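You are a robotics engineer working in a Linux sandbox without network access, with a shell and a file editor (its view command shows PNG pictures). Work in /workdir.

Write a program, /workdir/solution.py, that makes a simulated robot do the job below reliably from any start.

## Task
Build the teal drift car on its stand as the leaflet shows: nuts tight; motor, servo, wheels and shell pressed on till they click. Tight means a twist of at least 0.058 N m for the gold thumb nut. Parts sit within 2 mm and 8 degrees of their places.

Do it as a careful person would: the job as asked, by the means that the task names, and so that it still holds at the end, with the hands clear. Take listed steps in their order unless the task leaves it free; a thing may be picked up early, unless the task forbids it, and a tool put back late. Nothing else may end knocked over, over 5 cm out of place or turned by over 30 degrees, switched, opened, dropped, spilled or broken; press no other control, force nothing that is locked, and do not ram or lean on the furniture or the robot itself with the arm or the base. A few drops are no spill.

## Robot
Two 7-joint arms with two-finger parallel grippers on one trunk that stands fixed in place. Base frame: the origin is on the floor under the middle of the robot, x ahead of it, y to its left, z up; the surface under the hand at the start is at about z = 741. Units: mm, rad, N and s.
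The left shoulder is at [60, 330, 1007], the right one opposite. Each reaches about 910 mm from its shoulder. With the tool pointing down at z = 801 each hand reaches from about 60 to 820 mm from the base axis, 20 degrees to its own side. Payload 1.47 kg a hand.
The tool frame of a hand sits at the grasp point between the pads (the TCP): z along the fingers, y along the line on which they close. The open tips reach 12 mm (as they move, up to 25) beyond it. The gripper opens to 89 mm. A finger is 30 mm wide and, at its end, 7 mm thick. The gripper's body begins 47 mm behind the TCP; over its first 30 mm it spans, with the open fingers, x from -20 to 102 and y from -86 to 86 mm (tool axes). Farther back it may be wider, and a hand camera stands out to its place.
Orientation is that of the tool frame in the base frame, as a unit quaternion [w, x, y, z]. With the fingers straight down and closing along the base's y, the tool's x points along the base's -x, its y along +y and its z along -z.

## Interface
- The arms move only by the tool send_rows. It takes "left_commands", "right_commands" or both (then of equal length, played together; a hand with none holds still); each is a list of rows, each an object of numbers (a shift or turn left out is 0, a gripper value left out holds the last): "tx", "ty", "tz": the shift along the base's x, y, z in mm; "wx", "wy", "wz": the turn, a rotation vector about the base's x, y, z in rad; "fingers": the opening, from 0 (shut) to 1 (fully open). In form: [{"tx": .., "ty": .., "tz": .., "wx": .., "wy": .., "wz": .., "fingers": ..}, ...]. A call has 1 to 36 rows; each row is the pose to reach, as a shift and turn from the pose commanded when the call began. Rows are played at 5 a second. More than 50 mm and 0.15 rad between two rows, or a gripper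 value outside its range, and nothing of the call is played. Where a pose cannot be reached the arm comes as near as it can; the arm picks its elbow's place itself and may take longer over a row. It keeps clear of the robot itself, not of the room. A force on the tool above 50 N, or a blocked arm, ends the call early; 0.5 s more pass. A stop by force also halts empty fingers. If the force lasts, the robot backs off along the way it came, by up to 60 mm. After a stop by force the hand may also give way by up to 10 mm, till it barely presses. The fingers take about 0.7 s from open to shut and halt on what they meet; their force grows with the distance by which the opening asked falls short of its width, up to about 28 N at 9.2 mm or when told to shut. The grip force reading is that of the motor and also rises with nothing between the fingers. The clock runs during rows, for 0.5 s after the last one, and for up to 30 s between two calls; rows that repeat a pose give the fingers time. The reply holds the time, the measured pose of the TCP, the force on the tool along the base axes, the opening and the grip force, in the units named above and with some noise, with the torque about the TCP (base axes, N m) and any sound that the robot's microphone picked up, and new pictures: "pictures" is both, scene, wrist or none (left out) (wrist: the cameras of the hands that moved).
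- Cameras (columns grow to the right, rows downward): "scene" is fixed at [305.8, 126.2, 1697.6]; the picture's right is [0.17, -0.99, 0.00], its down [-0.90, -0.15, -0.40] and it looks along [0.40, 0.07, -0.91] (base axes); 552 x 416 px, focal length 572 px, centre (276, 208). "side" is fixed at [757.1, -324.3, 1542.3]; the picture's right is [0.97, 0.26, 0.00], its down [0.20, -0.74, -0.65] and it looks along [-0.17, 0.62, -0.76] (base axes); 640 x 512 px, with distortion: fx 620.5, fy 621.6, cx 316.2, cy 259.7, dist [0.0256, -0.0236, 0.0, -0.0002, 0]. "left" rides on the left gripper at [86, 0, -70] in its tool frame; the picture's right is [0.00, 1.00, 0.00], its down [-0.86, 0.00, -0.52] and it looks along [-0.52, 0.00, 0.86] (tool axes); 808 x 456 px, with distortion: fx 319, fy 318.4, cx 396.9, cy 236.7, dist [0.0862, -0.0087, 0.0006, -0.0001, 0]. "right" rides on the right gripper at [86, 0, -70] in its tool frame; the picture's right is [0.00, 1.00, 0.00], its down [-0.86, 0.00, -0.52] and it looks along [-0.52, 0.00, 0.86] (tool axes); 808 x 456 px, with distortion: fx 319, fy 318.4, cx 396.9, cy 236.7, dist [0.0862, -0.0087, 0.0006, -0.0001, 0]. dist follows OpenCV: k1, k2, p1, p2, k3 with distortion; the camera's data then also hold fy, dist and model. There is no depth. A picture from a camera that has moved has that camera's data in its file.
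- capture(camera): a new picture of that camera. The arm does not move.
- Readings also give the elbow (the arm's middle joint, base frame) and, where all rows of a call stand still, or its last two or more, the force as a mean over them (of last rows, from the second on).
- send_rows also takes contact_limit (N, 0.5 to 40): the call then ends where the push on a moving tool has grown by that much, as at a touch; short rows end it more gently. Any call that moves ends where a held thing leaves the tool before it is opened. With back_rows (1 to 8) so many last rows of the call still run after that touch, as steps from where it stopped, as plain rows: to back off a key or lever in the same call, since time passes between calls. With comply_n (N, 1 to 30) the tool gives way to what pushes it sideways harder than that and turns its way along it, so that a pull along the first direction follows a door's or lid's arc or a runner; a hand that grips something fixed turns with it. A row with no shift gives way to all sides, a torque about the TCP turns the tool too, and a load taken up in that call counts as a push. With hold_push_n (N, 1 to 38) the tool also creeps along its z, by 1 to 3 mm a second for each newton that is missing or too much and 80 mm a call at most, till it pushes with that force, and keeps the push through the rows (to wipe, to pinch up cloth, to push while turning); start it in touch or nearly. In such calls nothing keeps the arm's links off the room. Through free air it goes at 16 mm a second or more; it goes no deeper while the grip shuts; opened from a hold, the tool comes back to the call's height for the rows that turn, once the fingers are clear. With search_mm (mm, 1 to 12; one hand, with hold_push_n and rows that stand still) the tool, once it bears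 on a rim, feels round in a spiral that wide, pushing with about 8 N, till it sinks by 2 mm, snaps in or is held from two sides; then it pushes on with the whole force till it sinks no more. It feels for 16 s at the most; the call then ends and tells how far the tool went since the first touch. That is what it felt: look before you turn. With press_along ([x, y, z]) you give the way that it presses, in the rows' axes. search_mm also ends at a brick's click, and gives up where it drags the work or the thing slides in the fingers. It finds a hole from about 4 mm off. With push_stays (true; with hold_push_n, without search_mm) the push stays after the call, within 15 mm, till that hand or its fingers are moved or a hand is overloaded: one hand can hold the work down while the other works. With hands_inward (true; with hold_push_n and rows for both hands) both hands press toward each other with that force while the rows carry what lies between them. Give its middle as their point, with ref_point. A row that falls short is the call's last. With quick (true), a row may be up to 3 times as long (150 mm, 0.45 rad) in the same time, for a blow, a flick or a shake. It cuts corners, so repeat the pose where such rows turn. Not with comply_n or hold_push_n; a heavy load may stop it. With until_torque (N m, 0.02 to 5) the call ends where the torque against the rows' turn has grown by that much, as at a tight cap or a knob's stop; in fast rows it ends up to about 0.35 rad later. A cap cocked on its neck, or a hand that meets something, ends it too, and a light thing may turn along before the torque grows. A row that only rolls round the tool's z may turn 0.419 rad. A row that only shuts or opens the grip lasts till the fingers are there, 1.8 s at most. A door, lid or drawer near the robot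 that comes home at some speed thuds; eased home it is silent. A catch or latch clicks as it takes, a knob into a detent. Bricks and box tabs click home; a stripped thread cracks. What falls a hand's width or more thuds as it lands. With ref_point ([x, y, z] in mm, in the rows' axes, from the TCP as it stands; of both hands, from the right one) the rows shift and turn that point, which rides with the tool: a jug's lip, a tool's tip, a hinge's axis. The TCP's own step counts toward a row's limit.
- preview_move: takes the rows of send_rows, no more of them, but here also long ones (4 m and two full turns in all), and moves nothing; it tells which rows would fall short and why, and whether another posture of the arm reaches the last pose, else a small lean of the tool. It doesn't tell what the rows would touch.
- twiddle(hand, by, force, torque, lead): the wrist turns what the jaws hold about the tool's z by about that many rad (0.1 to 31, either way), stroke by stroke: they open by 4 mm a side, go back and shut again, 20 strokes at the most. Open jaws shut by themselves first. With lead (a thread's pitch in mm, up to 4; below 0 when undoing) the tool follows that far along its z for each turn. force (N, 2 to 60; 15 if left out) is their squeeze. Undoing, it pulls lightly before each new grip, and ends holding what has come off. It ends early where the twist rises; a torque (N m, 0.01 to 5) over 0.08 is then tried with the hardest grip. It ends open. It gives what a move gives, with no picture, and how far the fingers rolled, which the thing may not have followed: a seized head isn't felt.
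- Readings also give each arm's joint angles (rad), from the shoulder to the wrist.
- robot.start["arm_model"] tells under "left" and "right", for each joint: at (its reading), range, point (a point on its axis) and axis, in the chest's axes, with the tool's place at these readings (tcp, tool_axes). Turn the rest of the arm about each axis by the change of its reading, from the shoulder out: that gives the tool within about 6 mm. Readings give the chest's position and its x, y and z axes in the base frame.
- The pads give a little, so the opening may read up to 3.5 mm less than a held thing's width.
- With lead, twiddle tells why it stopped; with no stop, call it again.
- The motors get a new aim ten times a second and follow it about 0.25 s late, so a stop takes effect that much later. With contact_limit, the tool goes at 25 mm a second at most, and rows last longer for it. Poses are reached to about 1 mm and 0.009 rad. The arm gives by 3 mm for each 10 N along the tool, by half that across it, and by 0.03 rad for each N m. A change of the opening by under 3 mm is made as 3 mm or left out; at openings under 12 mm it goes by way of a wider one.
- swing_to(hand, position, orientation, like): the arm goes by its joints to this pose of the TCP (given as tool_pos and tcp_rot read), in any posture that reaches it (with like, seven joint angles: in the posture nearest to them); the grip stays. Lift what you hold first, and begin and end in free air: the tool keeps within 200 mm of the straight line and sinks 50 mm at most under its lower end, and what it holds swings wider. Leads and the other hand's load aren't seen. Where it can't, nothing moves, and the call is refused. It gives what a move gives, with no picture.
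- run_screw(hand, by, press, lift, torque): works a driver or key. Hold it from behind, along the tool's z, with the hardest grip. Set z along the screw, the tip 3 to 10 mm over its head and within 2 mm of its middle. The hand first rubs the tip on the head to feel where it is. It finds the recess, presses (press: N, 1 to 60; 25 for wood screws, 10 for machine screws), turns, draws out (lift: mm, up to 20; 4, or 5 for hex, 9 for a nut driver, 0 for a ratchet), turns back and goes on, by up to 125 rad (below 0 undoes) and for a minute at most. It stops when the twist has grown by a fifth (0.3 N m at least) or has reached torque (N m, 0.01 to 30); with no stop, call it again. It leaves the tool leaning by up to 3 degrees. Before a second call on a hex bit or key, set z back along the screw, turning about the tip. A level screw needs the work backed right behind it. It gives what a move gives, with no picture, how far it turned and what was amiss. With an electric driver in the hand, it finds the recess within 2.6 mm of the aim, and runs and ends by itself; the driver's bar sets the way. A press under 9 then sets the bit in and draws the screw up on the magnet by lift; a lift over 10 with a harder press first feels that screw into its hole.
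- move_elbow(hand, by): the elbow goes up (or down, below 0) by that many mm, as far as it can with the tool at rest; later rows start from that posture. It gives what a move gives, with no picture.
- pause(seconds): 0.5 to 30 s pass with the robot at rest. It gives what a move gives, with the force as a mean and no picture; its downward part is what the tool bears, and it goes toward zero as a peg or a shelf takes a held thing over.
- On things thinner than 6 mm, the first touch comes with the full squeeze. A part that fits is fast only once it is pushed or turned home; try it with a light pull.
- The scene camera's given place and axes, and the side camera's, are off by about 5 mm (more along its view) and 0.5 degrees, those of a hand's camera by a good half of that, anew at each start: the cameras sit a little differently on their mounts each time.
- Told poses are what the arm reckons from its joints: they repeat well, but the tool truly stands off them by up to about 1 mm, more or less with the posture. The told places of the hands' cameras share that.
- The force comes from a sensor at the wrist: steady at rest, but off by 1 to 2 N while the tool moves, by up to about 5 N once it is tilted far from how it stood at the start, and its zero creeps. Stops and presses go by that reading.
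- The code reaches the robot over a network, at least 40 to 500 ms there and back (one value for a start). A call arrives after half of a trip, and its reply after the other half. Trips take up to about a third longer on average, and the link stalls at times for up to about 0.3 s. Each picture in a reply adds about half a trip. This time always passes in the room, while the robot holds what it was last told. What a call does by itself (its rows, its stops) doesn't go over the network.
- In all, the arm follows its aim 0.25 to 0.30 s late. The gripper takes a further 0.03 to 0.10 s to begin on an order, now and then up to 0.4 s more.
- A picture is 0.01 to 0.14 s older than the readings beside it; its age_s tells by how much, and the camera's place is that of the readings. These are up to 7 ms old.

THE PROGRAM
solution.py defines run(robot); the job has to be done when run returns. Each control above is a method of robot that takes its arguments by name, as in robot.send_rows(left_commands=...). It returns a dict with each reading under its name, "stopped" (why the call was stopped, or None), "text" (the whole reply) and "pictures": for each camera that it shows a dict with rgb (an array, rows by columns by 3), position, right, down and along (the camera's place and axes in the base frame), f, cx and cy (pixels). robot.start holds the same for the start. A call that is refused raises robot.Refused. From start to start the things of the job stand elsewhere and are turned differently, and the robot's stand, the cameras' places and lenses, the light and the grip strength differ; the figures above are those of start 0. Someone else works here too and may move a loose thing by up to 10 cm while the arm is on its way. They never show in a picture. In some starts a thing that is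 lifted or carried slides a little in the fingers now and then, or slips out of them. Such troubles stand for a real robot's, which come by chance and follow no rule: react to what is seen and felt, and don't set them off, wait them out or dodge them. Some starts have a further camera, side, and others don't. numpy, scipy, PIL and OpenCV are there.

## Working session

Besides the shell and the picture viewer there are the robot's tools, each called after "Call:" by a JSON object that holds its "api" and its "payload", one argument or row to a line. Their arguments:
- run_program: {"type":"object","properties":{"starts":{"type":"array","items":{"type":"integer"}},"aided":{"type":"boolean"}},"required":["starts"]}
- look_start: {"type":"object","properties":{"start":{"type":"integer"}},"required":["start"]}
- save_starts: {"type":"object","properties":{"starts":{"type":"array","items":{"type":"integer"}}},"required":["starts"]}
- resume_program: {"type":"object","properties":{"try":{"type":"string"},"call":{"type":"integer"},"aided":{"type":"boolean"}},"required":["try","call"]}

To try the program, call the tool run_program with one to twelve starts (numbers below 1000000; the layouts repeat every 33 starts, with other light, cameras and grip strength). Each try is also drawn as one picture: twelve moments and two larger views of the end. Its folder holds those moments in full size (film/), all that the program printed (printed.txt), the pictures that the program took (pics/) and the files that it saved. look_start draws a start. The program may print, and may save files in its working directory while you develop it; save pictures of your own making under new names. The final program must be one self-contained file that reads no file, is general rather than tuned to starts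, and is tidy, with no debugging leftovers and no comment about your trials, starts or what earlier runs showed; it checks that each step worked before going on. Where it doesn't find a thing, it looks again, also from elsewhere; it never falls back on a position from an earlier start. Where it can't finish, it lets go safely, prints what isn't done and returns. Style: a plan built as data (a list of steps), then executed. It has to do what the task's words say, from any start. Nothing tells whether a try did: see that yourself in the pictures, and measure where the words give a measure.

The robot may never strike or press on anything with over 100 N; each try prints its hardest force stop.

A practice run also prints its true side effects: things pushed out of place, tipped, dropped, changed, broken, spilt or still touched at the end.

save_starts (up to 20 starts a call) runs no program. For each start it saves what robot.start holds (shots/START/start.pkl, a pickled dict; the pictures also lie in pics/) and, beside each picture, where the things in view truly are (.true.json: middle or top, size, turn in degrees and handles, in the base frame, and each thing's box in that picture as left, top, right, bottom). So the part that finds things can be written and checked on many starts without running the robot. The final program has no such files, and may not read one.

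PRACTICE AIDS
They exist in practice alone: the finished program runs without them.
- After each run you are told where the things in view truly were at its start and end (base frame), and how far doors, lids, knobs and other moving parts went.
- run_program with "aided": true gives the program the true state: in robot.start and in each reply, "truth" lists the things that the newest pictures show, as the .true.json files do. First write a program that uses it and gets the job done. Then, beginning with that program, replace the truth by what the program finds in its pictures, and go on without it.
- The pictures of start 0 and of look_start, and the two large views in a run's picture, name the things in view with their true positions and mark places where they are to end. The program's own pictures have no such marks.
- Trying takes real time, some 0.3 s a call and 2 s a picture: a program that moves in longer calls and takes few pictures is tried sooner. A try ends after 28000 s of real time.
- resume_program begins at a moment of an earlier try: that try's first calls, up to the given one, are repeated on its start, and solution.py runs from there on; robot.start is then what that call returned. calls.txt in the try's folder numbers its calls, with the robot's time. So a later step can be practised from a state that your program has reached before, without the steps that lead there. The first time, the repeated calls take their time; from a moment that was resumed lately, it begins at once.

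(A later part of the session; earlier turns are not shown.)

```bash
cd /workdir && cat src/d_kit.py src/e_arm.py
```

```text
# ---------------------------------------------------------------- the kit

@dataclass
class Grip:
    """Two opposite faces of a part: the axis across them, where they lie on it, points spread over them,
    how far beyond their middle the finger tips may reach, and by how many degrees the pads may lean on them."""
    axis: int
    span: tuple
    face: np.ndarray
    depths: tuple
    leans: tuple

    @property
    def width(self):
        return self.span[1] - self.span[0]

    @property
    def area(self):
        return np.sort(np.ptp(self.face, axis=0))[1:].prod()


def flat_grip(axis, span, first, second, depths=(-1, 0, 1, 2, 3, 4.5, 6, 8), leans=(0,)):
    """Faces that cover these ranges of the two axes after the grip's axis."""
    a, b = np.meshgrid(*(np.linspace(low, high, 17)[1::2] for low, high in (first, second)))
    return Grip(axis, span, np.roll(np.c_[a.ravel(), b.ravel(), np.full(64, np.mean(span))], axis + 1, axis=1),
                depths, leans)


UPRIGHT, OVER = pose(), pose(turn=X * np.pi)
SIDES, ENDS = ([pose(turn=s * axis * np.pi / 2) for s in (1, -1)] for axis in (X, Y))


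@dataclass(eq=False)
class Kind:
    """A kind of part. Its frame has z up as it is to sit; the first grip is the one to fit it with."""
    name: str
    colour: str
    shape: Shape
    spans: list
    grips: list = ()
    spins: int = 1
    rests: tuple = (UPRIGHT,)

    def turns(self):
        """The turns about z that leave the part as it was."""
        return np.array([pose(turn=Z * 2 * np.pi * k / self.spins) for k in range(self.spins)])

    @property
    def middle(self):
        return Z * (self.shape.corners.min(0) + self.shape.corners.max(0)) / 2

    @property
    def size(self):
        return np.ptp(self.shape.corners, axis=0).max()

    @property
    def area(self):
        return np.sort(np.ptp(self.shape.corners, axis=0))[1:].prod()

    def apart(self, first, second):
        """How far two poses of the part differ: at its middle, and in angle."""
        turns = inv(first) @ second @ self.turns()
        cosine = (np.trace(turns[:, :3, :3], axis1=1, axis2=2).max() - 1) / 2 if self.spins < 3 else turns[0, 2, 2]
        return np.linalg.norm(apply(first, self.middle) - apply(second, self.middle)), np.arccos(np.clip(cosine, -1, 1))


def brick(name, colour, half_x, half_y, height, radius, patches=()):
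    xs, ys, zs = both(half_x), both(half_y), (0, height)
    grips = [flat_grip(0, xs, both(half_y - radius / 2), zs), flat_grip(1, ys, zs, both(half_x - radius))]
    return Kind(name, colour, Shape([slab(half_x, half_y, radius, zs, colour)], patches), [(xs, ys, zs)], grips, 2,
                (UPRIGHT, SIDES[0], ENDS[0]))


def arc(start, middle, stop):
    share = np.linspace(-1, 1, 7)[:-1, None]
    start, middle, stop = np.array([start, middle, stop], float)
    return middle + share * (stop - start) / 2 + share ** 2 * ((start + stop) / 2 - middle)


def pane(front, side, rear, nose, tail):
    """A window across the shell, from three points of its right edge and the middles of its other two."""
    front, side, rear, mirror = np.array([front, side, rear, (1, -1, 1)], float)
    outline = [arc(front * mirror, nose, front), arc(front, side, rear), arc(rear, tail, rear * mirror),
               arc(rear * mirror, side * mirror, front * mirror)]
    return Patch(np.vstack(outline), unit(np.cross(rear - front, Y)), 'teal')


def shell_shape():
    def section(x, low, foot, top, high):
        return [(x, -foot, low), (x, foot, low), (x, top, high), (x, -top, high)]

    body = [(-76, 1, 25, 23, 14), (-62, 0, 28, 26, 22), (-31, 0, 29, 28, 27.5), (58, 0, 29, 27, 30), (76, 4, 27, 26, 30)]
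    cabin = [(-30, 27, 27, 26, 27.5), (-2, 27, 28, 20, 40), (35, 27, 28, 20.5, 39.5), (56, 27, 27, 25, 30.4)]
    solids = [Solid(np.array([section(*a), section(*b)], float), 'teal')
              for run in (body, cabin) for a, b in zip(run, run[1:])]
    patches = [pane((-27.7, 26.2, 28.6), (-15, 23, 35), (-2.2, 20.2, 40.8), (-32.4, 0, 30.2), (-3.9, 0, 42.2)),
               pane((35.1, 20.9, 40.3), (45.6, 23.4, 36), (56.1, 25.8, 31.1), (35.9, 0, 41.7), (57.2, 0, 32.7)),
               Patch(slab(5, 27.2, 3.1, [32.5], 'black').ends[0] + 71.2 * X, Z, 'black')]
    return Shape([], [patch.at(pose(-1.2 * Z)) for patch in patches], solids, 1.5)


def chassis_solids():
    solids = [block(both(72.4), both(14.9), (0, FLOOR), 'black')]
    for x, half_x, half_y in ((-32.07, 6, 12), (-5.6, 7.9, 22), (12.9, 8, 13.5), (62.47, 8, 12.5)):
        for s in (-1, 1):
            solids += [block((x + s * half_x, x + s * (half_x + 1.1)), both(half_y + 1.1), (FLOOR, 5.3), 'black'),
                       block((x - half_x, x + half_x), (s * half_y, s * (half_y + 1.1)), (FLOOR, 5.3), 'black')]
    solids += [block(xs, both(8.9), (FLOOR, 14.9), 'azure') for xs in ((-52.05, -38.6), (39.4, 52.4))]
    solids += [rod((x, 0, 0), 2.7, (14.9, 24.6), 'black') for x in POSTS]
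    for x in STUDS:
        solids += [rod((x, 0, 0), 3.27, (FLOOR, SHOULDER), 'azure'), rod((x, 0, 0), 2, (SHOULDER, 22.6), 'metal')]
    for s in (-1, 1):
        solids += [block((-72.4, -61.5), (s * 14.9, s * 16.9), (0, FLOOR), 'black'),
                   block((-17.2, 21.35), (s * 14.9, s * 25), (0, FLOOR), 'black'),
                   block((-21.1, 25.1), (s * 25.5, s * 29), (-4, 3.3), 'metal'),
                   rod((-67.55, s * 10, 0), 1.5, (FLOOR, 12.2), 'metal')]
        for x in AXLES:
            solids += [block((x - 2.3, x + 2.3), (s * 16.2, s * 19), (2.6, 14.8), 'azure'),
                       rod((x, 0, AXLE_Z), 3.8, (s * 19, s * 21.5), 'metal', 1),
                       rod((x, 0, AXLE_Z), 1.35, (s * 21.5, s * 26.8), 'metal', 1)]
    return solids + [rod((53.2, 0, 9.25), 7.1, (-15, -13), 'metal', 1)]


def spans_of(solids):
    return [tuple(zip(solid.ends.min((0, 1)), solid.ends.max((0, 1)))) for solid in solids]


FLOOR, SHOULDER, AXLE_Z = 1.86, 13.57, 9.38
POSTS, STUDS, AXLES = (-46.04, 49.44), (-19.06, 27.42), (-46.03, 44.97)
SPRINGS = [((x - 7, x + 3), both(16), (2, 16)) for x in AXLES]
STAND = [(both(56), both(35), (-55, -49)), (both(25), both(25), (-55, 0))]
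CHASSIS = Kind('chassis', 'black', Shape(chassis_solids(), [], [block(*span, 'metal') for span in STAND], 1.5),
               spans_of(chassis_solids()) + SPRINGS + STAND)

MOTOR = Kind('motor', 'orange',
             Shape([block(both(11.83), both(7.38), (0, 3.84), 'black'), rod((0, 0, 8.83), 7.02, both(11.41), 'orange', 0),
                    rod((0, 0, 8.83), 2.74, (13.94, 16.23), 'gold', 0)]),
             [(both(11.8), both(7.4), (0, 15.9)), ((11.8, 16.2), both(2.8), (6, 11.6))],
             [flat_grip(0, (-11.41, 16.23), both(2.3), (6.5, 11.1)), flat_grip(1, both(7.2), (1, 9.5), both(11))],
             rests=(UPRIGHT, OVER, *SIDES, ENDS[1]))
SERVO = Kind('servo', 'blue',
             Shape([block(both(11.28), both(5.19), (0, 12.47), 'blue'), rod((5.79, 0, 0), 4.38, (12.83, 14.27), 'white')]),
             [(both(11.3), both(5.3), (0, 12.5)), ((1.4, 10.2), both(4.4), (12.5, 14.3))],
             [flat_grip(0, both(11.3), both(5), (0, 12.4)), flat_grip(1, both(5.3), (0, 12.4), both(11))],
             rests=(UPRIGHT, OVER, *SIDES, *ENDS))
CONTROLLER = replace(brick('speed controller', 'green', 12.9, 7.06, 10.85, 0.9),
                     shape=Shape([slab(12.9, 7.06, 0.9, (0, 8.86), 'green')], [],
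                                 [block((x - 0.6, x + 0.6), both(6.8), (8.86, 10.85), 'green')
                                  for x in np.linspace(-11.2, 11.2, 9)]))
BATTERY = brick('battery', 'yellow', 21.35, 7.2, 10.3, 1.3)
BUMPER = brick('bumper', 'pink', 20.95, 4.96, 9.76, 3.4, [disc((x, 0, 9.77), 1.89, Z, 'pink') for x in both(10)])
DECK = Kind('top deck', 'red',
            Shape([slab(28.08, 8.02, 4, (0, 1.6), 'red')], [disc((x, 0, 1.61), 2.2, Z, 'red') for x in both(23.15)]),
            [(both(28), both(8), (0, 1.6))],
            [flat_grip(0, both(28.08), both(4), (0, 1.6), (1.2, 3.5, 4.5, 6)),
             flat_grip(1, both(8), (0, 1.6), both(12), (1.2, 3, 3.7, 4.5))], 2,
            (UPRIGHT, pose(11.05 * Z)))
NUT = Kind('nut', 'gold', Shape([rod((0, 0, 0), 6.42, (2, 11.77), 'gold')], [disc((0, 0, 11.78), 1.93, Z, 'black')],
                                [rod((0, 0, 0), 4, (0, 2), 'gold')]),
           [(both(6.4), both(4.5), (0, 11.8)), (both(4.5), both(6.4), (0, 11.8))],
           [flat_grip(0, both(6.4), both(2), (2, 11.8))], 24, (UPRIGHT, OVER, SIDES[0]))
WHEEL = Kind('wheel', 'black', Shape([rod((0, 0, 0), 12.25, both(4.25), 'black')], [disc(4.26 * way, 10.2, way, 'black') for way in (Z, -Z)]),
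             [(both(12.5), both(6), both(4.5)), (both(6), both(12.5), both(4.5)), (both(10), both(10), both(4.5))],
             [flat_grip(0, both(12.5), both(2.5), both(4))], 24, (SIDES[0], UPRIGHT, OVER))
SHELL = Kind('shell', 'teal', shell_shape(), [(both(78), both(30), (0, 32)), ((-25, 55), both(25), (32, 43))],
             [flat_grip(1, both(29.5), (8, 26), both(16), (4, 7, 10, 13), (0, -4, 4, -8, 8, -12, 12))], rests=(UPRIGHT, OVER, *SIDES))
RACK = Kind('rack', 'tan',
            Shape([slab(43.85, 14.9, 3, (0, 3.6), 'tan')]
                  + [block(x + np.array(xs), ys, (3.6, 8.6), 'tan') for x in both(22.1) for s in (-1, 1)
                     for xs, ys in ((both(11.4), (s * 5, s * 7.9)), ((s * 8.8, s * 11.4), both(5)))], spacing=1.5),
            [(both(44), both(15), (0, 4)), (both(33.5), both(8), (4, 9))], spins=2)
REST = Kind('rest', 'tan',
            Shape([slab(21.4, 14.9, 2, (0, 3.3), 'tan')]
                  + [block((s * 15, s * 18.6), both(12.9), (3.3, 11.05), 'tan') for s in (-1, 1)]),
            [(both(21.4), both(14.9), (0, 3.3))] + [((s * 15, s * 18.6), both(12.9), (3.3, 11.05)) for s in (-1, 1)],
            spins=2)


# ---------------------------------------------------------------- boxes and the robot's own shape

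class Boxes:
    """Oriented boxes, made from (x, y, z) ranges in a frame."""

    def __init__(self, spans=(), frame=np.eye(4)):
        spans = np.array(spans, float).reshape(-1, 3, 2)
        self.centres, self.halves = apply(frame, spans.mean(2)), np.ptp(spans, axis=2) / 2
        self.axes = np.broadcast_to(frame[:3, :3], (len(spans), 3, 3))

    def __add__(self, other):
        total = Boxes()
        for name in ('centres', 'halves', 'axes'):
            setattr(total, name, np.concatenate([getattr(self, name), getattr(other, name)]))
        return total

    def distance(self, points):
        """From each point to each box."""
        x, y, z = (abs(points @ axis.T - (axis * self.centres).sum(1)) - half
                   for axis, half in zip(self.axes.transpose(2, 0, 1), self.halves.T))
        outside = np.sqrt(np.maximum(x, 0) ** 2 + np.maximum(y, 0) ** 2 + np.maximum(z, 0) ** 2)
        return outside + np.minimum(np.maximum(np.maximum(x, y), z), 0)

    def clearance(self, spans, frames, most=20):
        """The least gap to boxes with these ranges in each of the frames, by separating axes."""
        own = Boxes(spans)
        centres = own.centres @ frames[:, :3, :3].transpose(0, 2, 1) + frames[:, None, :3, 3]
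        frame, mine, other = np.nonzero(self.distance(centres) - np.linalg.norm(own.halves, axis=1)[:, None] < most)
        turn = np.tensordot(frames[:, :3, :3], self.axes, (1, 1))[frame, :, other].transpose(1, 2, 0).copy()
        offset = np.einsum('nck,nc->kn', frames[frame, :3, :3], self.centres[other] - centres[frame, mine])
        a, b, size = own.halves.T[:, mine], self.halves.T[:, other], abs(turn)
        gaps = np.maximum(abs(offset) - a - (size * b).sum(1),
                          abs((offset[:, None] * turn).sum(0)) - b - (size * a[:, None]).sum(0)).max(0)
        near, one, two = gaps < most, [1, 2, 0], [2, 0, 1]
        turn, size, offset, a, b = turn[..., near], size[..., near], offset[:, None, near], a[:, None, near], b[:, near]
        edges = (abs(offset[two] * turn[one] - offset[one] * turn[two]) - a[one] * size[two] - a[two] * size[one]
                 - b[one] * size[:, two] - b[two] * size[:, one] - 1e-3) / np.sqrt(np.maximum(1 - size ** 2, 1e-8))
        edges[size > 0.9999] = -np.inf
        least = np.full(len(frames), float(most))
        np.minimum.at(least, frame[near], np.maximum(gaps[near], edges.max((0, 1))))
        return least


WIDEST = 88.8
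STRAIGHT = 0.62
CAMERA = pose((86.3, 0, -69.7), orthonormal(np.array([Y, (-0.856, 0, -0.517), (-0.517, 0, 0.856)]).T))
LINKS = [(1, (0, 0, 0), (0, 75, 0), 45), (1, (0, 70, 20), (0, 70, 110), 45), (1, (0, 70, 110), (0, 0, 190), 50),
         (2, (0, 0, 190), (52, 0, 293), 52), (3, (52, 0, 293), (52, 75, 293), 50), (3, (52, 75, 293), (0, 75, 370), 48),
         (3, (0, 75, 370), (-25, 0, 400), 48), (4, (-25, 0, 400), (-25, 0, 480), 45),
         (4, (-25, 0, 480), (-25, 68, 570), 32), (4, (-25, 62, 570), (-25, 62, 645), 36),
         (5, (-25, 0, 635), (-101, 0, 635), 50), (5, (-101, 0, 610), (-101, 0, 730), 42)]


def tip_depth(width):
    """How far the finger tips reach beyond the TCP at that opening."""
    return np.sqrt(55 ** 2 - (width / 2 - 8.93) ** 2) - 29.74


def pad_spans(narrow, wide):
    """The room that the pads take as they move between two openings, in the tool's frame."""
    depths = tip_depth(np.linspace(narrow, wide, 5))
    tip, root, inner, outer = depths.max(), depths.min() - 39, narrow / 2, wide / 2
    layers = [(15, outer + 6.5, tip - 2.5), (12.5, outer + 6.5, tip), (8.5, outer + 11.5, tip - 7.5)]
    return [(both(x), (s * inner, s * y), (root, z)) for x, y, z in layers for s in (-1, 1)]


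def hand_spans(narrow, wide):
    """The same for the whole hand; all but the pads are given some mm to spare."""
    tip = tip_depth(np.linspace(narrow, wide, 5)).max()
    levers = [(both(x), (s * (narrow / 2 - 1), s * (wide / 2 + y)), (-90, tip - z))
              for x, y, z in ((16, 21, 39), (16, 34, 47), (10, 52, 57)) for s in (-1, 1)]
    return pad_spans(narrow, wide) + levers + [
        (both(26), both(53), (-80, -44)), (both(36), both(53), (-160, -80)), ((-59, 0), both(20), (-125, -75)),
        ((0, 80), both(10), (-130, -82)), ((64, 107), both(19), (-102, -59))]


class Kinematics:
    """An arm's joints as screws, taken back to the posture in which all of them read zero."""

    def __init__(self, model, chest):
        self.limits = np.array(model['range'], float)
        self.set_screws(unit(np.array(model['axis'], float)), np.array(model['point'], float) + chest)
        back = self.links(-np.array([model['at']], float))[0]
        self.tool = back[6] @ pose(np.array(model['tcp']) + chest, orthonormal(np.array(model['tool_axes']).T))
        self.set_screws((back[:, :3, :3] @ self.axes[..., None])[..., 0],
                        np.array([apply(frame, point) for frame, point in zip(back, self.points)]))
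        self.shoulder = self.points[1]
        mirror = np.array([1, np.sign(self.shoulder[1]), 1])
        balls = [(link, *(self.shoulder + mirror * point), 1, radius)
                 for link, start, stop, radius in LINKS for point in np.linspace(start, stop, 4)]
        self.balls = np.array(balls)

    def set_screws(self, axes, points):
        self.axes, self.points, self.screws = axes, points, np.zeros((7, 4, 4))
        self.screws[:, :3, :3] = np.cross(np.eye(3), axes[:, None])
        self.screws[:, :3, 3] = np.cross(points, axes)

    def links(self, joints):
        """How each link has moved from the zero posture, for each row of joint angles."""
        angles = joints[..., None, None]
        moves = np.eye(4) + np.sin(angles) * self.screws + (1 - np.cos(angles)) * (self.screws @ self.screws)
        for k in range(1, 7):
            moves[:, k] = moves[:, k - 1] @ moves[:, k]
        return moves

    def forward(self, joints):
        """The tool's poses and Jacobians."""
        links = self.links(joints)
        tools = links[:, 6] @ self.tool
        axes = (links[..., :3, :3] @ self.axes[..., None])[..., 0]
        points = (links[..., :3, :3] @ self.points[..., None])[..., 0] + links[..., :3, 3]
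        return tools, np.concatenate([np.cross(axes, tools[:, None, :3, 3] - points), axes], 2).transpose(0, 2, 1)

    def seeds(self, goals, swivel):
        """Postures to start the search from: elbow up, the tool down and turned like the goal."""
        side, away = self.axes[0, 2], goals[:, :3, 3] - self.shoulder
        joints = np.tile([0, 0.5, swivel, 1.5, 0, 1.1, 0], (len(goals), 1))
        joints[:, 0] = np.sign(side) * heading(away.T) - 0.7 * swivel
        relative = self.forward(joints)[0][:, :3, :3].transpose(0, 2, 1) @ goals[:, :3, :3]
        roll = np.arctan2(relative[:, 1, 0] - relative[:, 0, 1], relative[:, 0, 0] + relative[:, 1, 1])
        joints[:, 6] = roll * np.sign(self.axes[6] @ self.tool[:3, 2])
        return joints

    def solve(self, goals, joints, rounds=12):
        """Postures for the goals that keep the third joint of the given ones, and which of them get there."""
        joints, free = np.array(joints, float), [0, 1, 3, 4, 5, 6]
        for _ in range(rounds):
            tools, slopes = self.forward(joints)
            slopes = slopes[:, :, free] / np.repeat([300, 1], 3)[:, None]
            errors = np.c_[(goals[:, :3, 3] - tools[:, :3, 3]) / 300,
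                           Rotation.from_matrix(goals[:, :3, :3] @ tools[:, :3, :3].transpose(0, 2, 1)).as_rotvec()]
            across, size = slopes.transpose(0, 2, 1), (errors ** 2).sum(1)
            step = np.linalg.solve(across @ slopes + (1e-4 + 0.1 * size[:, None, None]) * np.eye(6),
                                   across @ errors[..., None])[..., 0]
            joints[:, free] += step / np.maximum(1, abs(step).max(1, keepdims=True) / 0.5)
            joints = np.clip(joints, self.limits[:, 0] + 0.1, self.limits[:, 1] - 0.1)
            joints[:, 3] = np.maximum(joints[:, 3], STRAIGHT)
        return joints, size < 1e-6

    def gaps(self, joints, boxes):
        """The gap to the boxes all along the arm's links, for each posture."""
        centres = self.links(joints)[:, self.balls[:, 0].astype(int), :3] @ self.balls[:, 1:5, None]
        return boxes.distance(centres[..., 0]).min(2) - self.balls[:, 5]


# ---------------------------------------------------------------- moving an arm

class Arm:
    """One arm: where it was sent (`aim`), where it is (`tool`), what it holds (`load`), feels and hears.

    The told place of its camera is truer than that of its tool; `bias` carries the one over to the other.
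    """

    def __init__(self, robot, hand):
        self.robot, self.hand = robot, hand
        self.model = Kinematics(robot.start['arm_model'][hand], np.round(robot.start['chest position']))
        self.mount, self.calibrated = np.eye(4), False
        self.zero, self.bias, self.load, self.sounds = np.zeros(3), np.zeros(3), None, []
        self.note(robot.start)
        self.aim, self.opening = self.tool, WIDEST

    def note(self, reply):
        def read(name):
            return np.array(reply[f'{self.hand}_{name}'], float)

        self.tool = pose(read('tool_pos') + self.bias, Rotation.from_quat(np.roll(read('tcp_rot'), -1)).as_matrix())
        self.joints, self.width = read('joint angles'), float(read('gripper_width'))
        self.raw_force, self.torque, self.stopped = read('wrist_force'), read('ft_torque'), reply.get('stopped')
        self.sounds += re.findall('[a-z]+', str(reply.get('heard') or ''))

    def call(self, control, may_stop=False, **arguments):
        try:
            self.note(getattr(self.robot, control)(**arguments))
        except self.robot.Refused as refusal:
            raise Trouble(f'a move was refused ({refusal})') from None
        if self.load and ('left the tool' in (self.stopped or '') or self.width < self.load.grip.width - 7):
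            self.aim, self.load.held, self.load = self.tool, None, None
            raise Mishap('the part slipped out of the fingers')
        if self.stopped and not may_stop:
            self.aim = self.tool
            raise Trouble(self.stopped.split(';')[0])

    @property
    def force(self):
        return self.raw_force - self.zero

    @property
    def clicked(self):
        return bool({'snap', 'click'} & set(self.sounds))

    def tare(self):
        self.zero = self.raw_force

    def follow(self, path, openings=(), **limits):
        """Sends the tool through these poses, one a row. Returns whether it got to the end within the limits."""
        rows = [dict(zip(('tx', 'ty', 'tz', 'wx', 'wy', 'wz'), np.r_[
            target[:3, 3] - self.aim[:3, 3], rotvec(target[:3, :3] @ self.aim[:3, :3].T)].tolist())) for target in path]
        for row, opening in zip(rows, openings):
            self.opening = float(np.clip(opening, 0, WIDEST))
            row['fingers'] = self.opening / WIDEST
        self.call('send_rows', bool(limits), **{f'{self.hand}_commands': rows}, **limits)
        if self.stopped:
            passed = [at for ends in zip([self.aim] + path, path) for at in [ends[0]] + self.line(*ends, 1, 0.01)]
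            path = [min(passed, key=lambda at: np.linalg.norm(step_between(at, self.tool)))]
        self.aim = path[-1]
        return not self.stopped

    @staticmethod
    def line(start, stop, speed, turn_step=0.12):
        """The poses of a straight move at that many mm a second."""
        shift, turn = stop[:3, 3] - start[:3, 3], rotvec(stop[:3, :3] @ start[:3, :3].T)
        count = int(np.ceil(max(np.linalg.norm(shift) * 5 / speed, np.linalg.norm(turn) / turn_step, 1)))
        return [pose(start[:3, 3] + shift * k / count, rot(turn * k / count) @ start[:3, :3])
                for k in range(1, count + 1)]

    def move(self, *goals, speed=100, **limits):
        path = [self.aim]
        for goal in goals:
            path += self.line(path[-1], goal, speed)
        path = path[1:] + path[-1:]
        return all(self.follow(path[k:k + 36], **limits) for k in range(0, len(path), 36))

    def grip(self, opening):
        self.follow([self.aim] * 2, [opening] * 2)

    def swing(self, goal, joints):
        quaternion = np.roll(Rotation.from_matrix(goal[:3, :3]).as_quat(), 1)
        self.call('swing_to', hand=self.hand, position=(goal[:3, 3] - self.bias).tolist(),
                  orientation=quaternion.tolist(), like=joints.tolist())
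        self.aim = goal

    def twiddle(self, by, torque, lead):
        """Turns what is between the fingers, and lets go. Returns whether the twist rose to that torque."""
        self.call('twiddle', True, hand=self.hand, by=float(by), torque=torque, lead=lead)
        self.aim, self.opening = self.tool, self.width
        return 'rose to the torque' in (self.stopped or '')

    def lean(self, push, square):
        """Changes the aim so that the tool pushes with that force, and keeps it turned like `square`."""
        change, along = push + self.force, self.tool[:3, 2]
        slopes = self.model.forward(self.joints[None])[1][0]
        give = slopes @ slopes[:3].T @ change / 1e6
        shift = give[:3] + 0.15 * change + 0.1 * along * (along @ change)
        turn = rot(give[3:] + 0.7 * rotvec(square[:3, :3] @ self.tool[:3, :3].T))
        self.move(pose(self.aim[:3, 3] + shift, turn @ self.aim[:3, :3]), speed=15)

    def look(self):
        """A picture from the hand's camera, with the fingers as screens."""
        view = View(self.robot.capture(camera=self.hand)['pictures'][self.hand], self.mount)
        view.tool = view.told @ inv(CAMERA)
        change = view.tool[:3, 3] - self.tool[:3, 3]
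        self.tool, self.aim, self.bias = view.tool, shifted(self.aim, change), self.bias + change
        fingers = [block(*span, 'black') for span in hand_spans(self.width, self.width)[:10]]
        view.screens = [(Shape(fingers, spacing=50), view.tool)]
        return view
```

```bash
cd /workdir && cat src/f_plan.py
```

```text
# ---------------------------------------------------------------- the workplace

FINGERS_DOWN = np.diag([1.0, -1, -1])
TABLE_LEVEL = 742
HOVER = 45
PAD_SETBACK = 1.2
MOST_FALL = 14
SHOVE = 30
PINCH = 2  # how far the finger tips aim into the mat to pinch up something thin


@dataclass(eq=False)
class Thing:
    """Something that was seen, and what it rests in. While a hand has it by a grip, `held` is its pose in the
    tool's frame; once it is on the car, `seat` tells where."""
    kind: Kind
    frame: np.ndarray
    views: list = field(default_factory=list)
    support: 'Thing' = None
    grip: Grip = None
    held: np.ndarray = None
    seat: 'Seat' = None

    @property
    def middle(self):
        return apply(self.frame, self.kind.middle)

    def rest(self):
        """The way in which it lies on the table."""
        ups = (self.frame @ self.kind.turns())[:, 2, :3]
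        return max(self.kind.rests, key=lambda rest: (ups @ rest[2, :3]).max() - rest[2, 3])

    def better_rests(self):
        """The ways to lie that are nearer to the kind's first and best one."""
        best = self.kind.rests[0][2, :3]
        return [rest for rest in self.kind.rests if (rest - self.rest())[2, :3] @ best > 0.5]

    def boxes(self):
        return Boxes(self.kind.spans, self.frame)


class Room:
    """The stand with what is round it, the things on the table, and the tool's poses in which the fingers missed."""
    MAT = ((-165, 185), both(340))
    STAND_HEIGHT = 55

    def __init__(self, car):
        self.car, self.level, self.things, self.missed = car, car[2, 3] - self.STAND_HEIGHT, [], []

    def furniture(self, pinch=0):
        """The table, the wall, the leaflets that lean back behind the mat, and the next workplace."""
        corner = pose((*self.car[:2, 3], self.level))
        flat = [(both(900), both(1500), (-100, -pinch)), (both(900), (355, 500), (0, 1200)),
                ((-180, 205), (-1500, -412), (0, 50)), ((85, 160), (-480, -412), (0, 175))]
        leaning = [((0, 150), span, (0, 350)) for span in (both(190), (-900, -470))]
        return Boxes(flat, corner) + Boxes(leaning, corner @ pose((205, 0, -2), Y * 38 * DEG))

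    def standing(self, without=None):
        """The car and the other things."""
        others = [thing.boxes() for thing in self.things if thing is not without and thing.held is None]
        return sum(others, Boxes(CHASSIS.spans, self.car))

    def obstacles(self, without=None):
        return self.furniture(self.pinch(without) if without else 0) + self.standing(without)

    def pinch(self, thing):
        return (PINCH + self.level - self.surface(thing.middle)) * (thing.middle[2] < self.level + 2.2)

    def screens(self, *without):
        """What may stand between a camera and the thing looked at."""
        return [(CHASSIS.shape, self.car)] + [(thing.kind.shape, thing.frame) for thing in self.things
                                              if thing not in without and thing.held is None]

    def count(self, kind):
        return sum(thing.kind is kind for thing in self.things)

    def holds(self, place):
        """Whether a place is on this workplace's part of the table."""
        x, y = (place - self.car[:3, 3])[:2]
        return -395 < y < 355 and -262 < x < (215 if abs(y) < 180 else 330)

    def ways_out(self, thing):
        """How a thing may swerve as it is lifted: not at all, or away from the car where it lies close to that."""
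        x, y, z = thing.middle - self.car[:3, 3]
        away = np.array([x - np.clip(x, -45, 45), y, 0])
        room_left = np.linalg.norm(away) - thing.kind.size / 2
        return [0 * away] + [slope * unit(away) for slope, near in ((1.5, 55), (5, 20)) if room_left < near and z < 0]

    def mat_margin(self, place):
        """How far inside the mat's edge a place is."""
        return min(min(at - low, high - at) for at, (low, high) in zip(place - self.car[:3, 3], self.MAT))

    def surface(self, place):
        return self.level - 2 * (self.mat_margin(place) < 0)


# ---------------------------------------------------------------- grasps and ways

@dataclass
class Stance:
    """An arm at a thing: the thing's pose, the tool's pose in the thing's frame, the tool's path from there
    to where it hovers, and the posture at that hover."""
    arm: Arm
    frame: np.ndarray
    grasp: np.ndarray
    path: np.ndarray
    joints: np.ndarray
    cost: float
    thing: Thing = None
    grip: Grip = None
    opening: float = WIDEST
    settles: bool = False


def grasps(kind, grip, pitches, offsets, slides=(0,)):
    """Tool poses on a grip, in the part's frame, and what each costs for the part of the faces that it misses.

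    The tool is pitched about the grip's axis and offset along its own x, at places slid along the faces' length.
    """
    across, length = np.eye(3)[grip.axis], np.ptp(grip.face, axis=0)
    offset, depth = (np.ravel(values) for values in np.meshgrid(offsets, grip.depths))
    poses, costs = [], []
    for side, pitch, slide in itertools.product((1, -1) if kind.spins == 1 else (1,), pitches, slides):
        along = rot(across * pitch * DEG) @ -Z
        axes = np.array([np.cross(side * across, along), side * across, along]).T
        middle = grip.face.mean(0) + slide * np.eye(3)[length.argmax()]
        face = (grip.face - middle) @ axes
        sideways, deep = 15 - abs(face[:, 0] - offset[:, None]), depth[:, None] - PAD_SETBACK - face[:, 2]
        share = np.mean(np.clip(np.minimum(sideways, deep) + 0.5, 0, 1) * np.clip((sideways + deep - 1) / 2, 0, 1), 1)
        for k in np.flatnonzero(((share > 0.3) | (share * grip.area > 45)) & (abs(slide) < length.max() / 2)):
            poses.append(pose(middle + axes @ [offset[k], 0, depth[k] - tip_depth(grip.width)], axes))
            costs.append(3 * (1 - share[k]) + 0.05 * (abs(offset[k]) + abs(slide)))
    return np.array(poses), np.array(costs)


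def hand_costs(obstacles, spans, passed, least):
    """What it costs to bring the hand through each row of poses: infinite where it has less room than `least`."""
    gaps = np.full(len(passed), 4.0)
    for k in range(passed.shape[1]):
        index = np.flatnonzero(gaps > least)
        gaps[index] = np.minimum(gaps[index], obstacles.clearance(spans, passed[index, k], 4))
    return np.where(gaps > least, 1.6 * ((4 - gaps) / 3.5) ** 3, np.inf)


def sight_costs(obstacles, tools, targets):
    """What it costs that something stands between the hand's camera and what it is to look at."""
    eyes = (tools @ CAMERA)[:, :3, 3]
    points = targets[:, None] + np.linspace(0.2, 0.8, 9)[:, None] * (eyes - targets)[:, None]
    return 1.5 * np.clip(1 - obstacles.distance(points).min((1, 2)) / 12, 0, 1)


def arm_costs(arm, room, tools, hovers):
    """What it costs the arm to be at each tool pose and its hover, and its posture at the hover."""
    costs, postures, furniture = np.full(len(tools), np.inf), np.zeros((len(tools), 7)), room.furniture()
    in_reach = np.ones(len(tools), bool)
    for swivel in (0, -0.4, 0.4, -0.8, 0.8, -1.2):
        index = np.flatnonzero(in_reach & (costs > abs(swivel) + 0.2))
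        if not len(index):
            break
        down, there = arm.model.solve(tools[index], arm.model.seeds(tools[index], swivel))
        up, above = arm.model.solve(hovers[index], down, 6)
        gap = np.minimum(arm.model.gaps(down, furniture), arm.model.gaps(up, furniture)).min(1)
        bend = np.minimum(down[:, 3], up[:, 3])
        cost = (abs(swivel) + np.clip(1 - (gap - 14) / 10, 0, 1) + 4 * np.maximum(abs(down[:, 6]) - 2.7, 0)
                + 3 * np.maximum(0.85 - bend, 0))
        better = there & above & (gap > 14) & (cost < costs[index])
        costs[index[better]], postures[index[better]], in_reach[index] = cost[better], up[better], bend > STRAIGHT
    return costs, postures


def stances(arm, room, thing, frames, grasp_poses, costs, spans, way=None, aside=(0, 0, 0), window=0.5, least=0.3):
    """The stances for a thing at one of these poses and in one of these grasps, down to `window` behind the best.

    `way` holds the shifts by which the thing leaves a seat. Without it the thing is on the table, and leaves
    upward, then back along the tool and `aside`.
    """
    if not len(grasp_poses):
        return []
    tools = (frames[None] @ grasp_poses[:, None]).reshape(-1, 4, 4)
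    tilt = np.arccos(np.clip(-tools[:, 2, 2], -1, 1))
    totals = np.broadcast_to(costs.reshape(len(grasp_poses), -1), (len(grasp_poses), len(frames))).ravel()
    totals = totals + np.where(tilt < 95 * DEG, 1.2 * tilt + 1.5 * tilt ** 2, np.inf)
    for off in (inv(missed) @ tools for missed in room.missed if way is None):
        totals += 2 * (np.linalg.norm(off[:, :3, 3], axis=1) < 20) * (off[:, [0, 1, 2], [0, 1, 2]].min(1) > 0.93)
    order, obstacles, found = np.argsort(totals)[:np.isfinite(totals).sum()], room.obstacles(thing), []
    for index in np.split(order, range(300, len(order), 300)):
        if not len(index) or totals[index[0]] > min([stance.cost for stance in found], default=np.inf) + window:
            break
        passed, carried = (np.repeat(at[:, None], 4 if way is None else len(way) + 1, 1)
                           for at in (tools[index], frames[index % len(frames)]))
        back = unit(Z * 0.3 + aside - tools[index, None, :3, 2])
        for poses in (passed, carried):
            poses[:, 1:, :3, 3] += Z * 12 + back * [[0], [16], [HOVER - 12]] if way is None else way
        totals[index] += hand_costs(obstacles, spans, passed, least + 0.5 * (way is None))
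        if way is None:
            totals[index] += hand_costs(obstacles, thing.kind.spans, carried[:, 2:], 0.5)
        index, passed = index[np.isfinite(totals[index])], passed[np.isfinite(totals[index])]
        extra, postures = arm_costs(arm, room, passed[:, 0], passed[:, -1])
        if way is None:
            extra += sight_costs(obstacles, passed[:, 1], frames[index % len(frames), :3] @ [*thing.kind.middle, 1])
        found += [Stance(arm, frames[k % len(frames)], grasp_poses[k // len(frames)], path, joints, totals[k] + more)
                  for k, path, joints, more in zip(index, passed, postures, extra) if np.isfinite(more)]
    return sorted(found, key=lambda stance: stance.cost)


def cheapest_grasps(found):
    """The different grasps among these stances, each with its least cost."""
    best = {}
    for stance in found:
        best.setdefault(stance.grasp.tobytes(), stance)
    return np.array([s.grasp for s in best.values()]).reshape(-1, 4, 4), np.array([s.cost for s in best.values()])


def route(arm, room, goal, joints):
    """Poses and postures to swing through so that the arm, the hand and its load keep clear."""
    obstacles, furniture = room.obstacles(), room.furniture()
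    spans = hand_spans(min(arm.width, arm.opening), max(arm.width, arm.opening))

    def gaps(tools):
        gap = obstacles.clearance(spans, tools)
        return np.minimum(gap, obstacles.clearance(arm.load.kind.spans, tools @ arm.load.held)) if arm.load else gap

    def raised(frame, posture):
        inward = unit((arm.model.shoulder - frame[:3, 3]) * [1, 1, 0])
        frames = [shifted(frame, up * Z + back * inward) for up, back in ((25, 0), (55, 0), (40, 15), (120, 30))]
        high = pose((480, 0.55 * arm.model.shoulder[1], room.level + 250), frame[:3, :3])
        frames = np.array(frames + [high, pose(high[:3, 3], FINGERS_DOWN)])
        postures, there = arm.model.solve(frames, np.vstack([[posture] * 5, arm.model.seeds(frames[5:], 0)]), 25)
        return list(zip(frames[there], postures[there]))

    def risk(start, stop):
        """Zero where the swing has all the room wanted, which is less near the two ends of the way."""
        postures = np.linspace(start, stop, 30)
        tools = arm.model.forward(postures)[0]
        if not (arm.model.gaps(postures, furniture) > link_gaps).all():
            return np.inf
        wanted = (end_gaps - 2 + 0.3 * np.linalg.norm(tools[:, None, :3, 3] - ends[:, :3, 3], axis=2)).min(1)
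        room_left = gaps(tools)
        if (room_left < min(end_gaps.min() - 2, 1.5)).any():
            return np.inf
        return max((np.minimum(wanted, 16) - room_left).max(), 0)

    nodes = [(arm.tool, arm.joints), (goal, joints)]
    ends, end_postures = (np.array(column) for column in zip(*nodes))
    end_gaps, link_gaps = gaps(ends), np.minimum(arm.model.gaps(end_postures, furniture).min(0) - 4, 10)
    nodes += raised(*nodes[0]) + raised(*nodes[1])
    queue, done = [(0, [0], True)], set()
    while queue:
        length, path, checked = heapq.heappop(queue)
        here = path[-1]
        if here in done or np.isinf(length):
            continue
        if not checked:
            heapq.heappush(queue, (length + risk(nodes[path[-2]][1], nodes[here][1]), path, True))
            continue
        if here == 1:
            return [nodes[k] for k in path[1:]]
        done.add(here)
        for k in set(range(len(nodes))) - done:
            rise = abs(nodes[k][0][2, 3] - nodes[here][0][2, 3])
            cost = 0.4 + abs(nodes[k][1] - nodes[here][1]).max() + rise / 100
            heapq.heappush(queue, (length + cost, path + [k], False))
    raise Trouble('no clear way for the arm')


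@dataclass(eq=False)
class Seat:
    """Where a part goes, in the car's frame. The part first meets it `entry` mm out, and has found its way in
    once it is less than `caught` mm out; the fingers bring it to `short` mm out. Then the grasps to consider,
    and the force to feel the way in with."""
    kind: Kind
    frame: np.ndarray
    entry: float
    caught: float
    short: float = 0
    out: np.ndarray = field(default_factory=lambda: Z)
    grips: int = 1
    pitches: tuple = tuple(range(-50, 51, 10))
    offsets: tuple = (0, -3, 3, -6, 6, -9, 9)
    push: float = 5

    def way(self, car):
        """The shifts by which the part comes off, the last one to where it hovers."""
        clear = self.out * (self.entry + 2.5)
        lift = Z * (22 if self.out[2] else 34)
        return np.array([clear / 2, clear, clear + lift / 2, clear + lift]) @ car[:3, :3].T


def seat_stances(arm, room, thing, seat, grasp_poses, costs, width, window=0.5, least=0.3):
    frames = room.car @ shifted(seat.frame, seat.out * seat.short) @ thing.kind.turns()
    return stances(arm, room, thing, frames, grasp_poses, costs, hand_spans(width, width + 5), seat.way(room.car),
                   window=window, least=least)


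def take_stances(arm, room, thing, grip, grasp_poses, costs, window=0.5):
    """The ways to take a thing where it lies by one of these grasps, best first."""
    leans = np.array(grip.leans) * DEG
    pivot = pose(Z * (tip_depth(grip.width) - np.mean(grip.depths)))
    rolls = np.array([pivot @ pose(turn=X * lean) @ inv(pivot) for lean in leans])
    grasp_poses, costs = (grasp_poses[:, None] @ rolls).reshape(-1, 4, 4), (costs[:, None] + 8 * abs(leans)).ravel()
    found = []
    for (spare, penalty), aside in itertools.product(((12, 0), (6, 0.7)), room.ways_out(thing)):
        opening = min(grip.width + spare, WIDEST)
        options = stances(arm, room, thing, thing.frame @ thing.kind.turns(), grasp_poses,
                          costs + penalty + 0.3 * aside.any(), hand_spans(grip.width, opening), aside=aside, window=window)
        found += [replace(stance, thing=thing, grip=grip, opening=opening) for stance in options]
    return sorted(found, key=lambda stance: stance.cost)


def direct_takes(arm, room, things, seat):
    """The ways to take one of these things so that it can go straight on the seat, best first."""
    found = []
    for grip in seat.kind.grips[:seat.grips]:
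        options = seat_stances(arm, room, things[0], seat, *grasps(seat.kind, grip, seat.pitches, seat.offsets),
                               grip.width, 2.5)
        for thing in things if options else ():
            found += take_stances(arm, room, thing, grip, *cheapest_grasps(options))
    return sorted(found, key=lambda stance: stance.cost)


def free_spots(room, thing, shoulder):
    """Places in front of the stand with much room round them and within easy reach of that shoulder, best first."""
    spots = np.array([(x, y, 0) for x in range(430, 700, 15) for y in range(-260, 190, 15)], float)
    spots += [0, room.car[1, 3], room.level + 25]
    size = np.linalg.norm(np.ptp(thing.kind.shape.corners, axis=0)[:2]) / 2
    gaps = room.standing(thing).distance(spots).min(1) - size
    margins = np.array([room.mat_margin(spot) for spot in spots])
    costs = (np.maximum(70 - gaps, 0) / 15 + 0.7 * (margins < 0) + 3 * (abs(margins) < 0.6 * size + 6)
             + np.linalg.norm((spots - thing.middle)[:, :2], axis=1) / 400
             + np.maximum(np.linalg.norm((spots - shoulder)[:, :2], axis=1) - 660, 0) / 10)
    chosen = []
    for k in np.argsort(costs):
        if gaps[k] > 10 and all(np.linalg.norm(spots[k] - spot) > 60 for spot, _ in chosen):
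            chosen.append((spots[k], costs[k]))
    return [(np.array([*spot[:2], room.surface(spot)]), cost) for spot, cost in chosen[:6]]


def laid(kind, rest, place, yaw):
    """The pose of a thing that lies in that way with its middle over the place."""
    turn = rot(Z * yaw) @ rest[:3, :3]
    return pose(place - (turn @ kind.middle) * [1, 1, 0] + Z * (rest[2, 3] - (kind.shape.corners @ turn[2]).min()), turn)


def tipping_angle(kind, rest, axis):
    """How far a thing that lies in that way may lean about one of its axes and still settle back."""
    frame = laid(kind, rest, 0 * Z, 0)
    corners = apply(frame, kind.shape.corners)
    foot = corners[corners[:, 2] < 0.3] @ np.cross(Z, frame[:3, axis])
    return np.arctan2(abs(foot).max(), apply(frame, kind.middle)[2])


def lay_stances(arm, room, thing, rest, grip, grasp_poses, costs, shoulder):
    """The best ways to lay a thing down in that way, with room round it and handy for that shoulder.

    Where the hand would meet the table first, it lets go with the thing leaning or a little short.
    """
    kind, spans, spots = thing.kind, hand_spans(grip.width, grip.width + 8), free_spots(room, thing, shoulder)
    table, releases, found = Boxes([(both(500), both(500), (-99, 0))]), [], []
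    for lean in (0, -0.4, 0.4, -0.75, 0.75):
        leaning = rest @ pose(turn=np.eye(3)[grip.axis] * lean * tipping_angle(kind, rest, grip.axis))
        falls = 2 * np.ceil(np.maximum(1 - table.clearance(spans, laid(kind, leaning, 0 * Z, 0) @ grasp_poses), 0) / 2)
        releases += [(bool(lean or fall) + 1.5 * abs(lean) + 0.25 * fall, leaning, fall, falls == fall)
                     for fall in np.unique(falls[falls <= MOST_FALL])]
    for penalty, leaning, fall, chosen in sorted(releases, key=lambda release: release[0]) if spots else ():
        if found and found[0].cost < penalty + costs[chosen].min() + 1:
            continue
        frames = np.array([laid(kind, leaning, place + fall * Z, yaw * DEG) for place, _ in spots for yaw in range(0, 360, 30)])
        extra = np.repeat([cost for _, cost in spots], 12) + [0.25 * kind.apart(thing.frame, at)[1] for at in frames]
        options = stances(arm, room, thing, frames, grasp_poses[chosen], costs[chosen, None] + extra + penalty, spans, window=0)
        found = sorted(found + [replace(stance, settles=penalty > 0) for stance in options[:1]], key=lambda stance: stance.cost)
    return found


def relocation(arms, room, thing, rest, thorough):
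    """The best stances to take a thing where it lies and to lay it in that way where the first arm has it handy."""
    least, best = np.inf, None
    pitches, offsets = (range(-180, 180, 5), range(-14, 15, 2)) if thorough else (range(-180, 180, 10), range(-10, 11, 5))
    for arm, grip in itertools.product(arms, thing.kind.grips):
        penalty = 1.5 * (arm is not arms[0])
        if penalty + 1.5 < least and abs(rest[2, grip.axis]) < 0.5:
            poses, costs = grasps(thing.kind, grip, pitches, offsets, (0, -15, 15))
            lean = 0 if rest is thing.rest() else 0.75 * tipping_angle(thing.kind, rest, grip.axis)
            tilts = np.maximum(np.arccos(np.clip(-poses[:, :3, 2] @ rest[2, :3], -1, 1)) - lean, 0)
            upward = tilts < (80 if lean else 70 if thorough else 60) * DEG
            takes = take_stances(arm, room, thing, grip, poses[upward], costs[upward] + penalty, 4 if lean else 0.8)
            lays = lay_stances(arm, room, thing, rest, grip, *cheapest_grasps(takes), arms[0].model.shoulder)
            if lays and lays[0].cost < least:
                least, best = lays[0].cost, (next(t for t in takes if np.allclose(t.grasp, lays[0].grasp)), lays[0])
    return best


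def shoves(arms, room, thing):
    """The ways to shove a thing to where it has more room, with the side of the shut fingers, best first."""
    corners, obstacles, found = apply(thing.frame, thing.kind.shape.corners), room.obstacles(thing), []
    standing = room.standing(thing)
    for yaw in range(0, 360, 20):
        frame = pose(thing.middle, Z * yaw * DEG)
        along, local = frame[:3, 1], apply(inv(frame), corners)
        passed = np.array([shifted(thing.frame, 2 * Z + along * by) for by in np.linspace(0, SHOVE, 6)])
        gaps = obstacles.clearance(thing.kind.spans, passed)
        if gaps.min() < min(gaps[0], 1) - 1.5 or not room.holds(thing.middle + 2 * SHOVE * along):
            continue
        xs, ys, zs = zip(local.min(0), local.max(0))
        poses, costs = grasps(thing.kind, flat_grip(1, [ys[0] + SHOVE - 6.5] * 2, zs, xs), range(-60, 61, 10), range(-15, 16, 3))
        poses, costs = np.vstack([poses, poses @ pose(turn=Z * np.pi)]), np.tile(costs, 2)
        costs += 0.1 * (SHOVE - standing.clearance(thing.kind.spans, passed[-1:], SHOVE)) + along[0]
        way = np.array([-along * (SHOVE + 8) * share + Z * up for share, up in ((0.3, 0), (0.6, 0), (1, 0), (1, 20), (1, HOVER))])
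        for arm in arms:
            found += stances(arm, room, thing, frame[None], poses, costs + 1.5 * (arm is not arms[0]), hand_spans(0, 0),
                             way, window=0, least=1)[:1]
    return sorted(found, key=lambda stance: stance.cost)


def viewpoints(arm, room, place, size):
    """Poses and postures from which the hand's camera sees a place aslant and from all round, and what they cost."""
    leans = [rot(Y * pitch * DEG) @ rot(X * roll * DEG) for pitch in (-40, -20, 0, 20, 40) for roll in (-25, 0, 25)]
    tools = np.array([pose(place, rot(Z * yaw * DEG) @ lean @ FINGERS_DOWN) @ pose((x, 0, -size / 2 - z))
                      for yaw in range(0, 360, 30) for lean in leans for x, z in ((0, 35), (25, 35), (0, 75))])
    obstacles = room.obstacles()
    tools = tools[(obstacles.clearance(hand_spans(WIDEST, WIDEST), tools) > 12) & (unit((tools @ CAMERA)[:, :3, 3] - place)[:, 2] > 0.45)]
    rays = (tools @ CAMERA)[:, :3, 3] - place
    costs, postures = arm_costs(arm, room, tools, tools)
    costs += (3 * sight_costs(obstacles, tools, np.tile(place, (len(tools), 1))) + np.linalg.norm(rays, axis=1) / 50
              + 6 * abs(unit(rays)[:, 2] - 0.7) + 2 * (1 + tools[:, 2, 2]))
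    chosen, total = [], 0
    for _ in range(4):
        total += costs.min(initial=np.inf)
        if np.isfinite(total):
            chosen.append(costs.argmin())
            costs = costs + 12 * np.maximum(unit(rays) @ unit(rays[chosen[-1]]) - 0.4, 0)
    return total, [(tools[k], postures[k]) for k in sorted(chosen, key=lambda k: postures[k, 6])]
```

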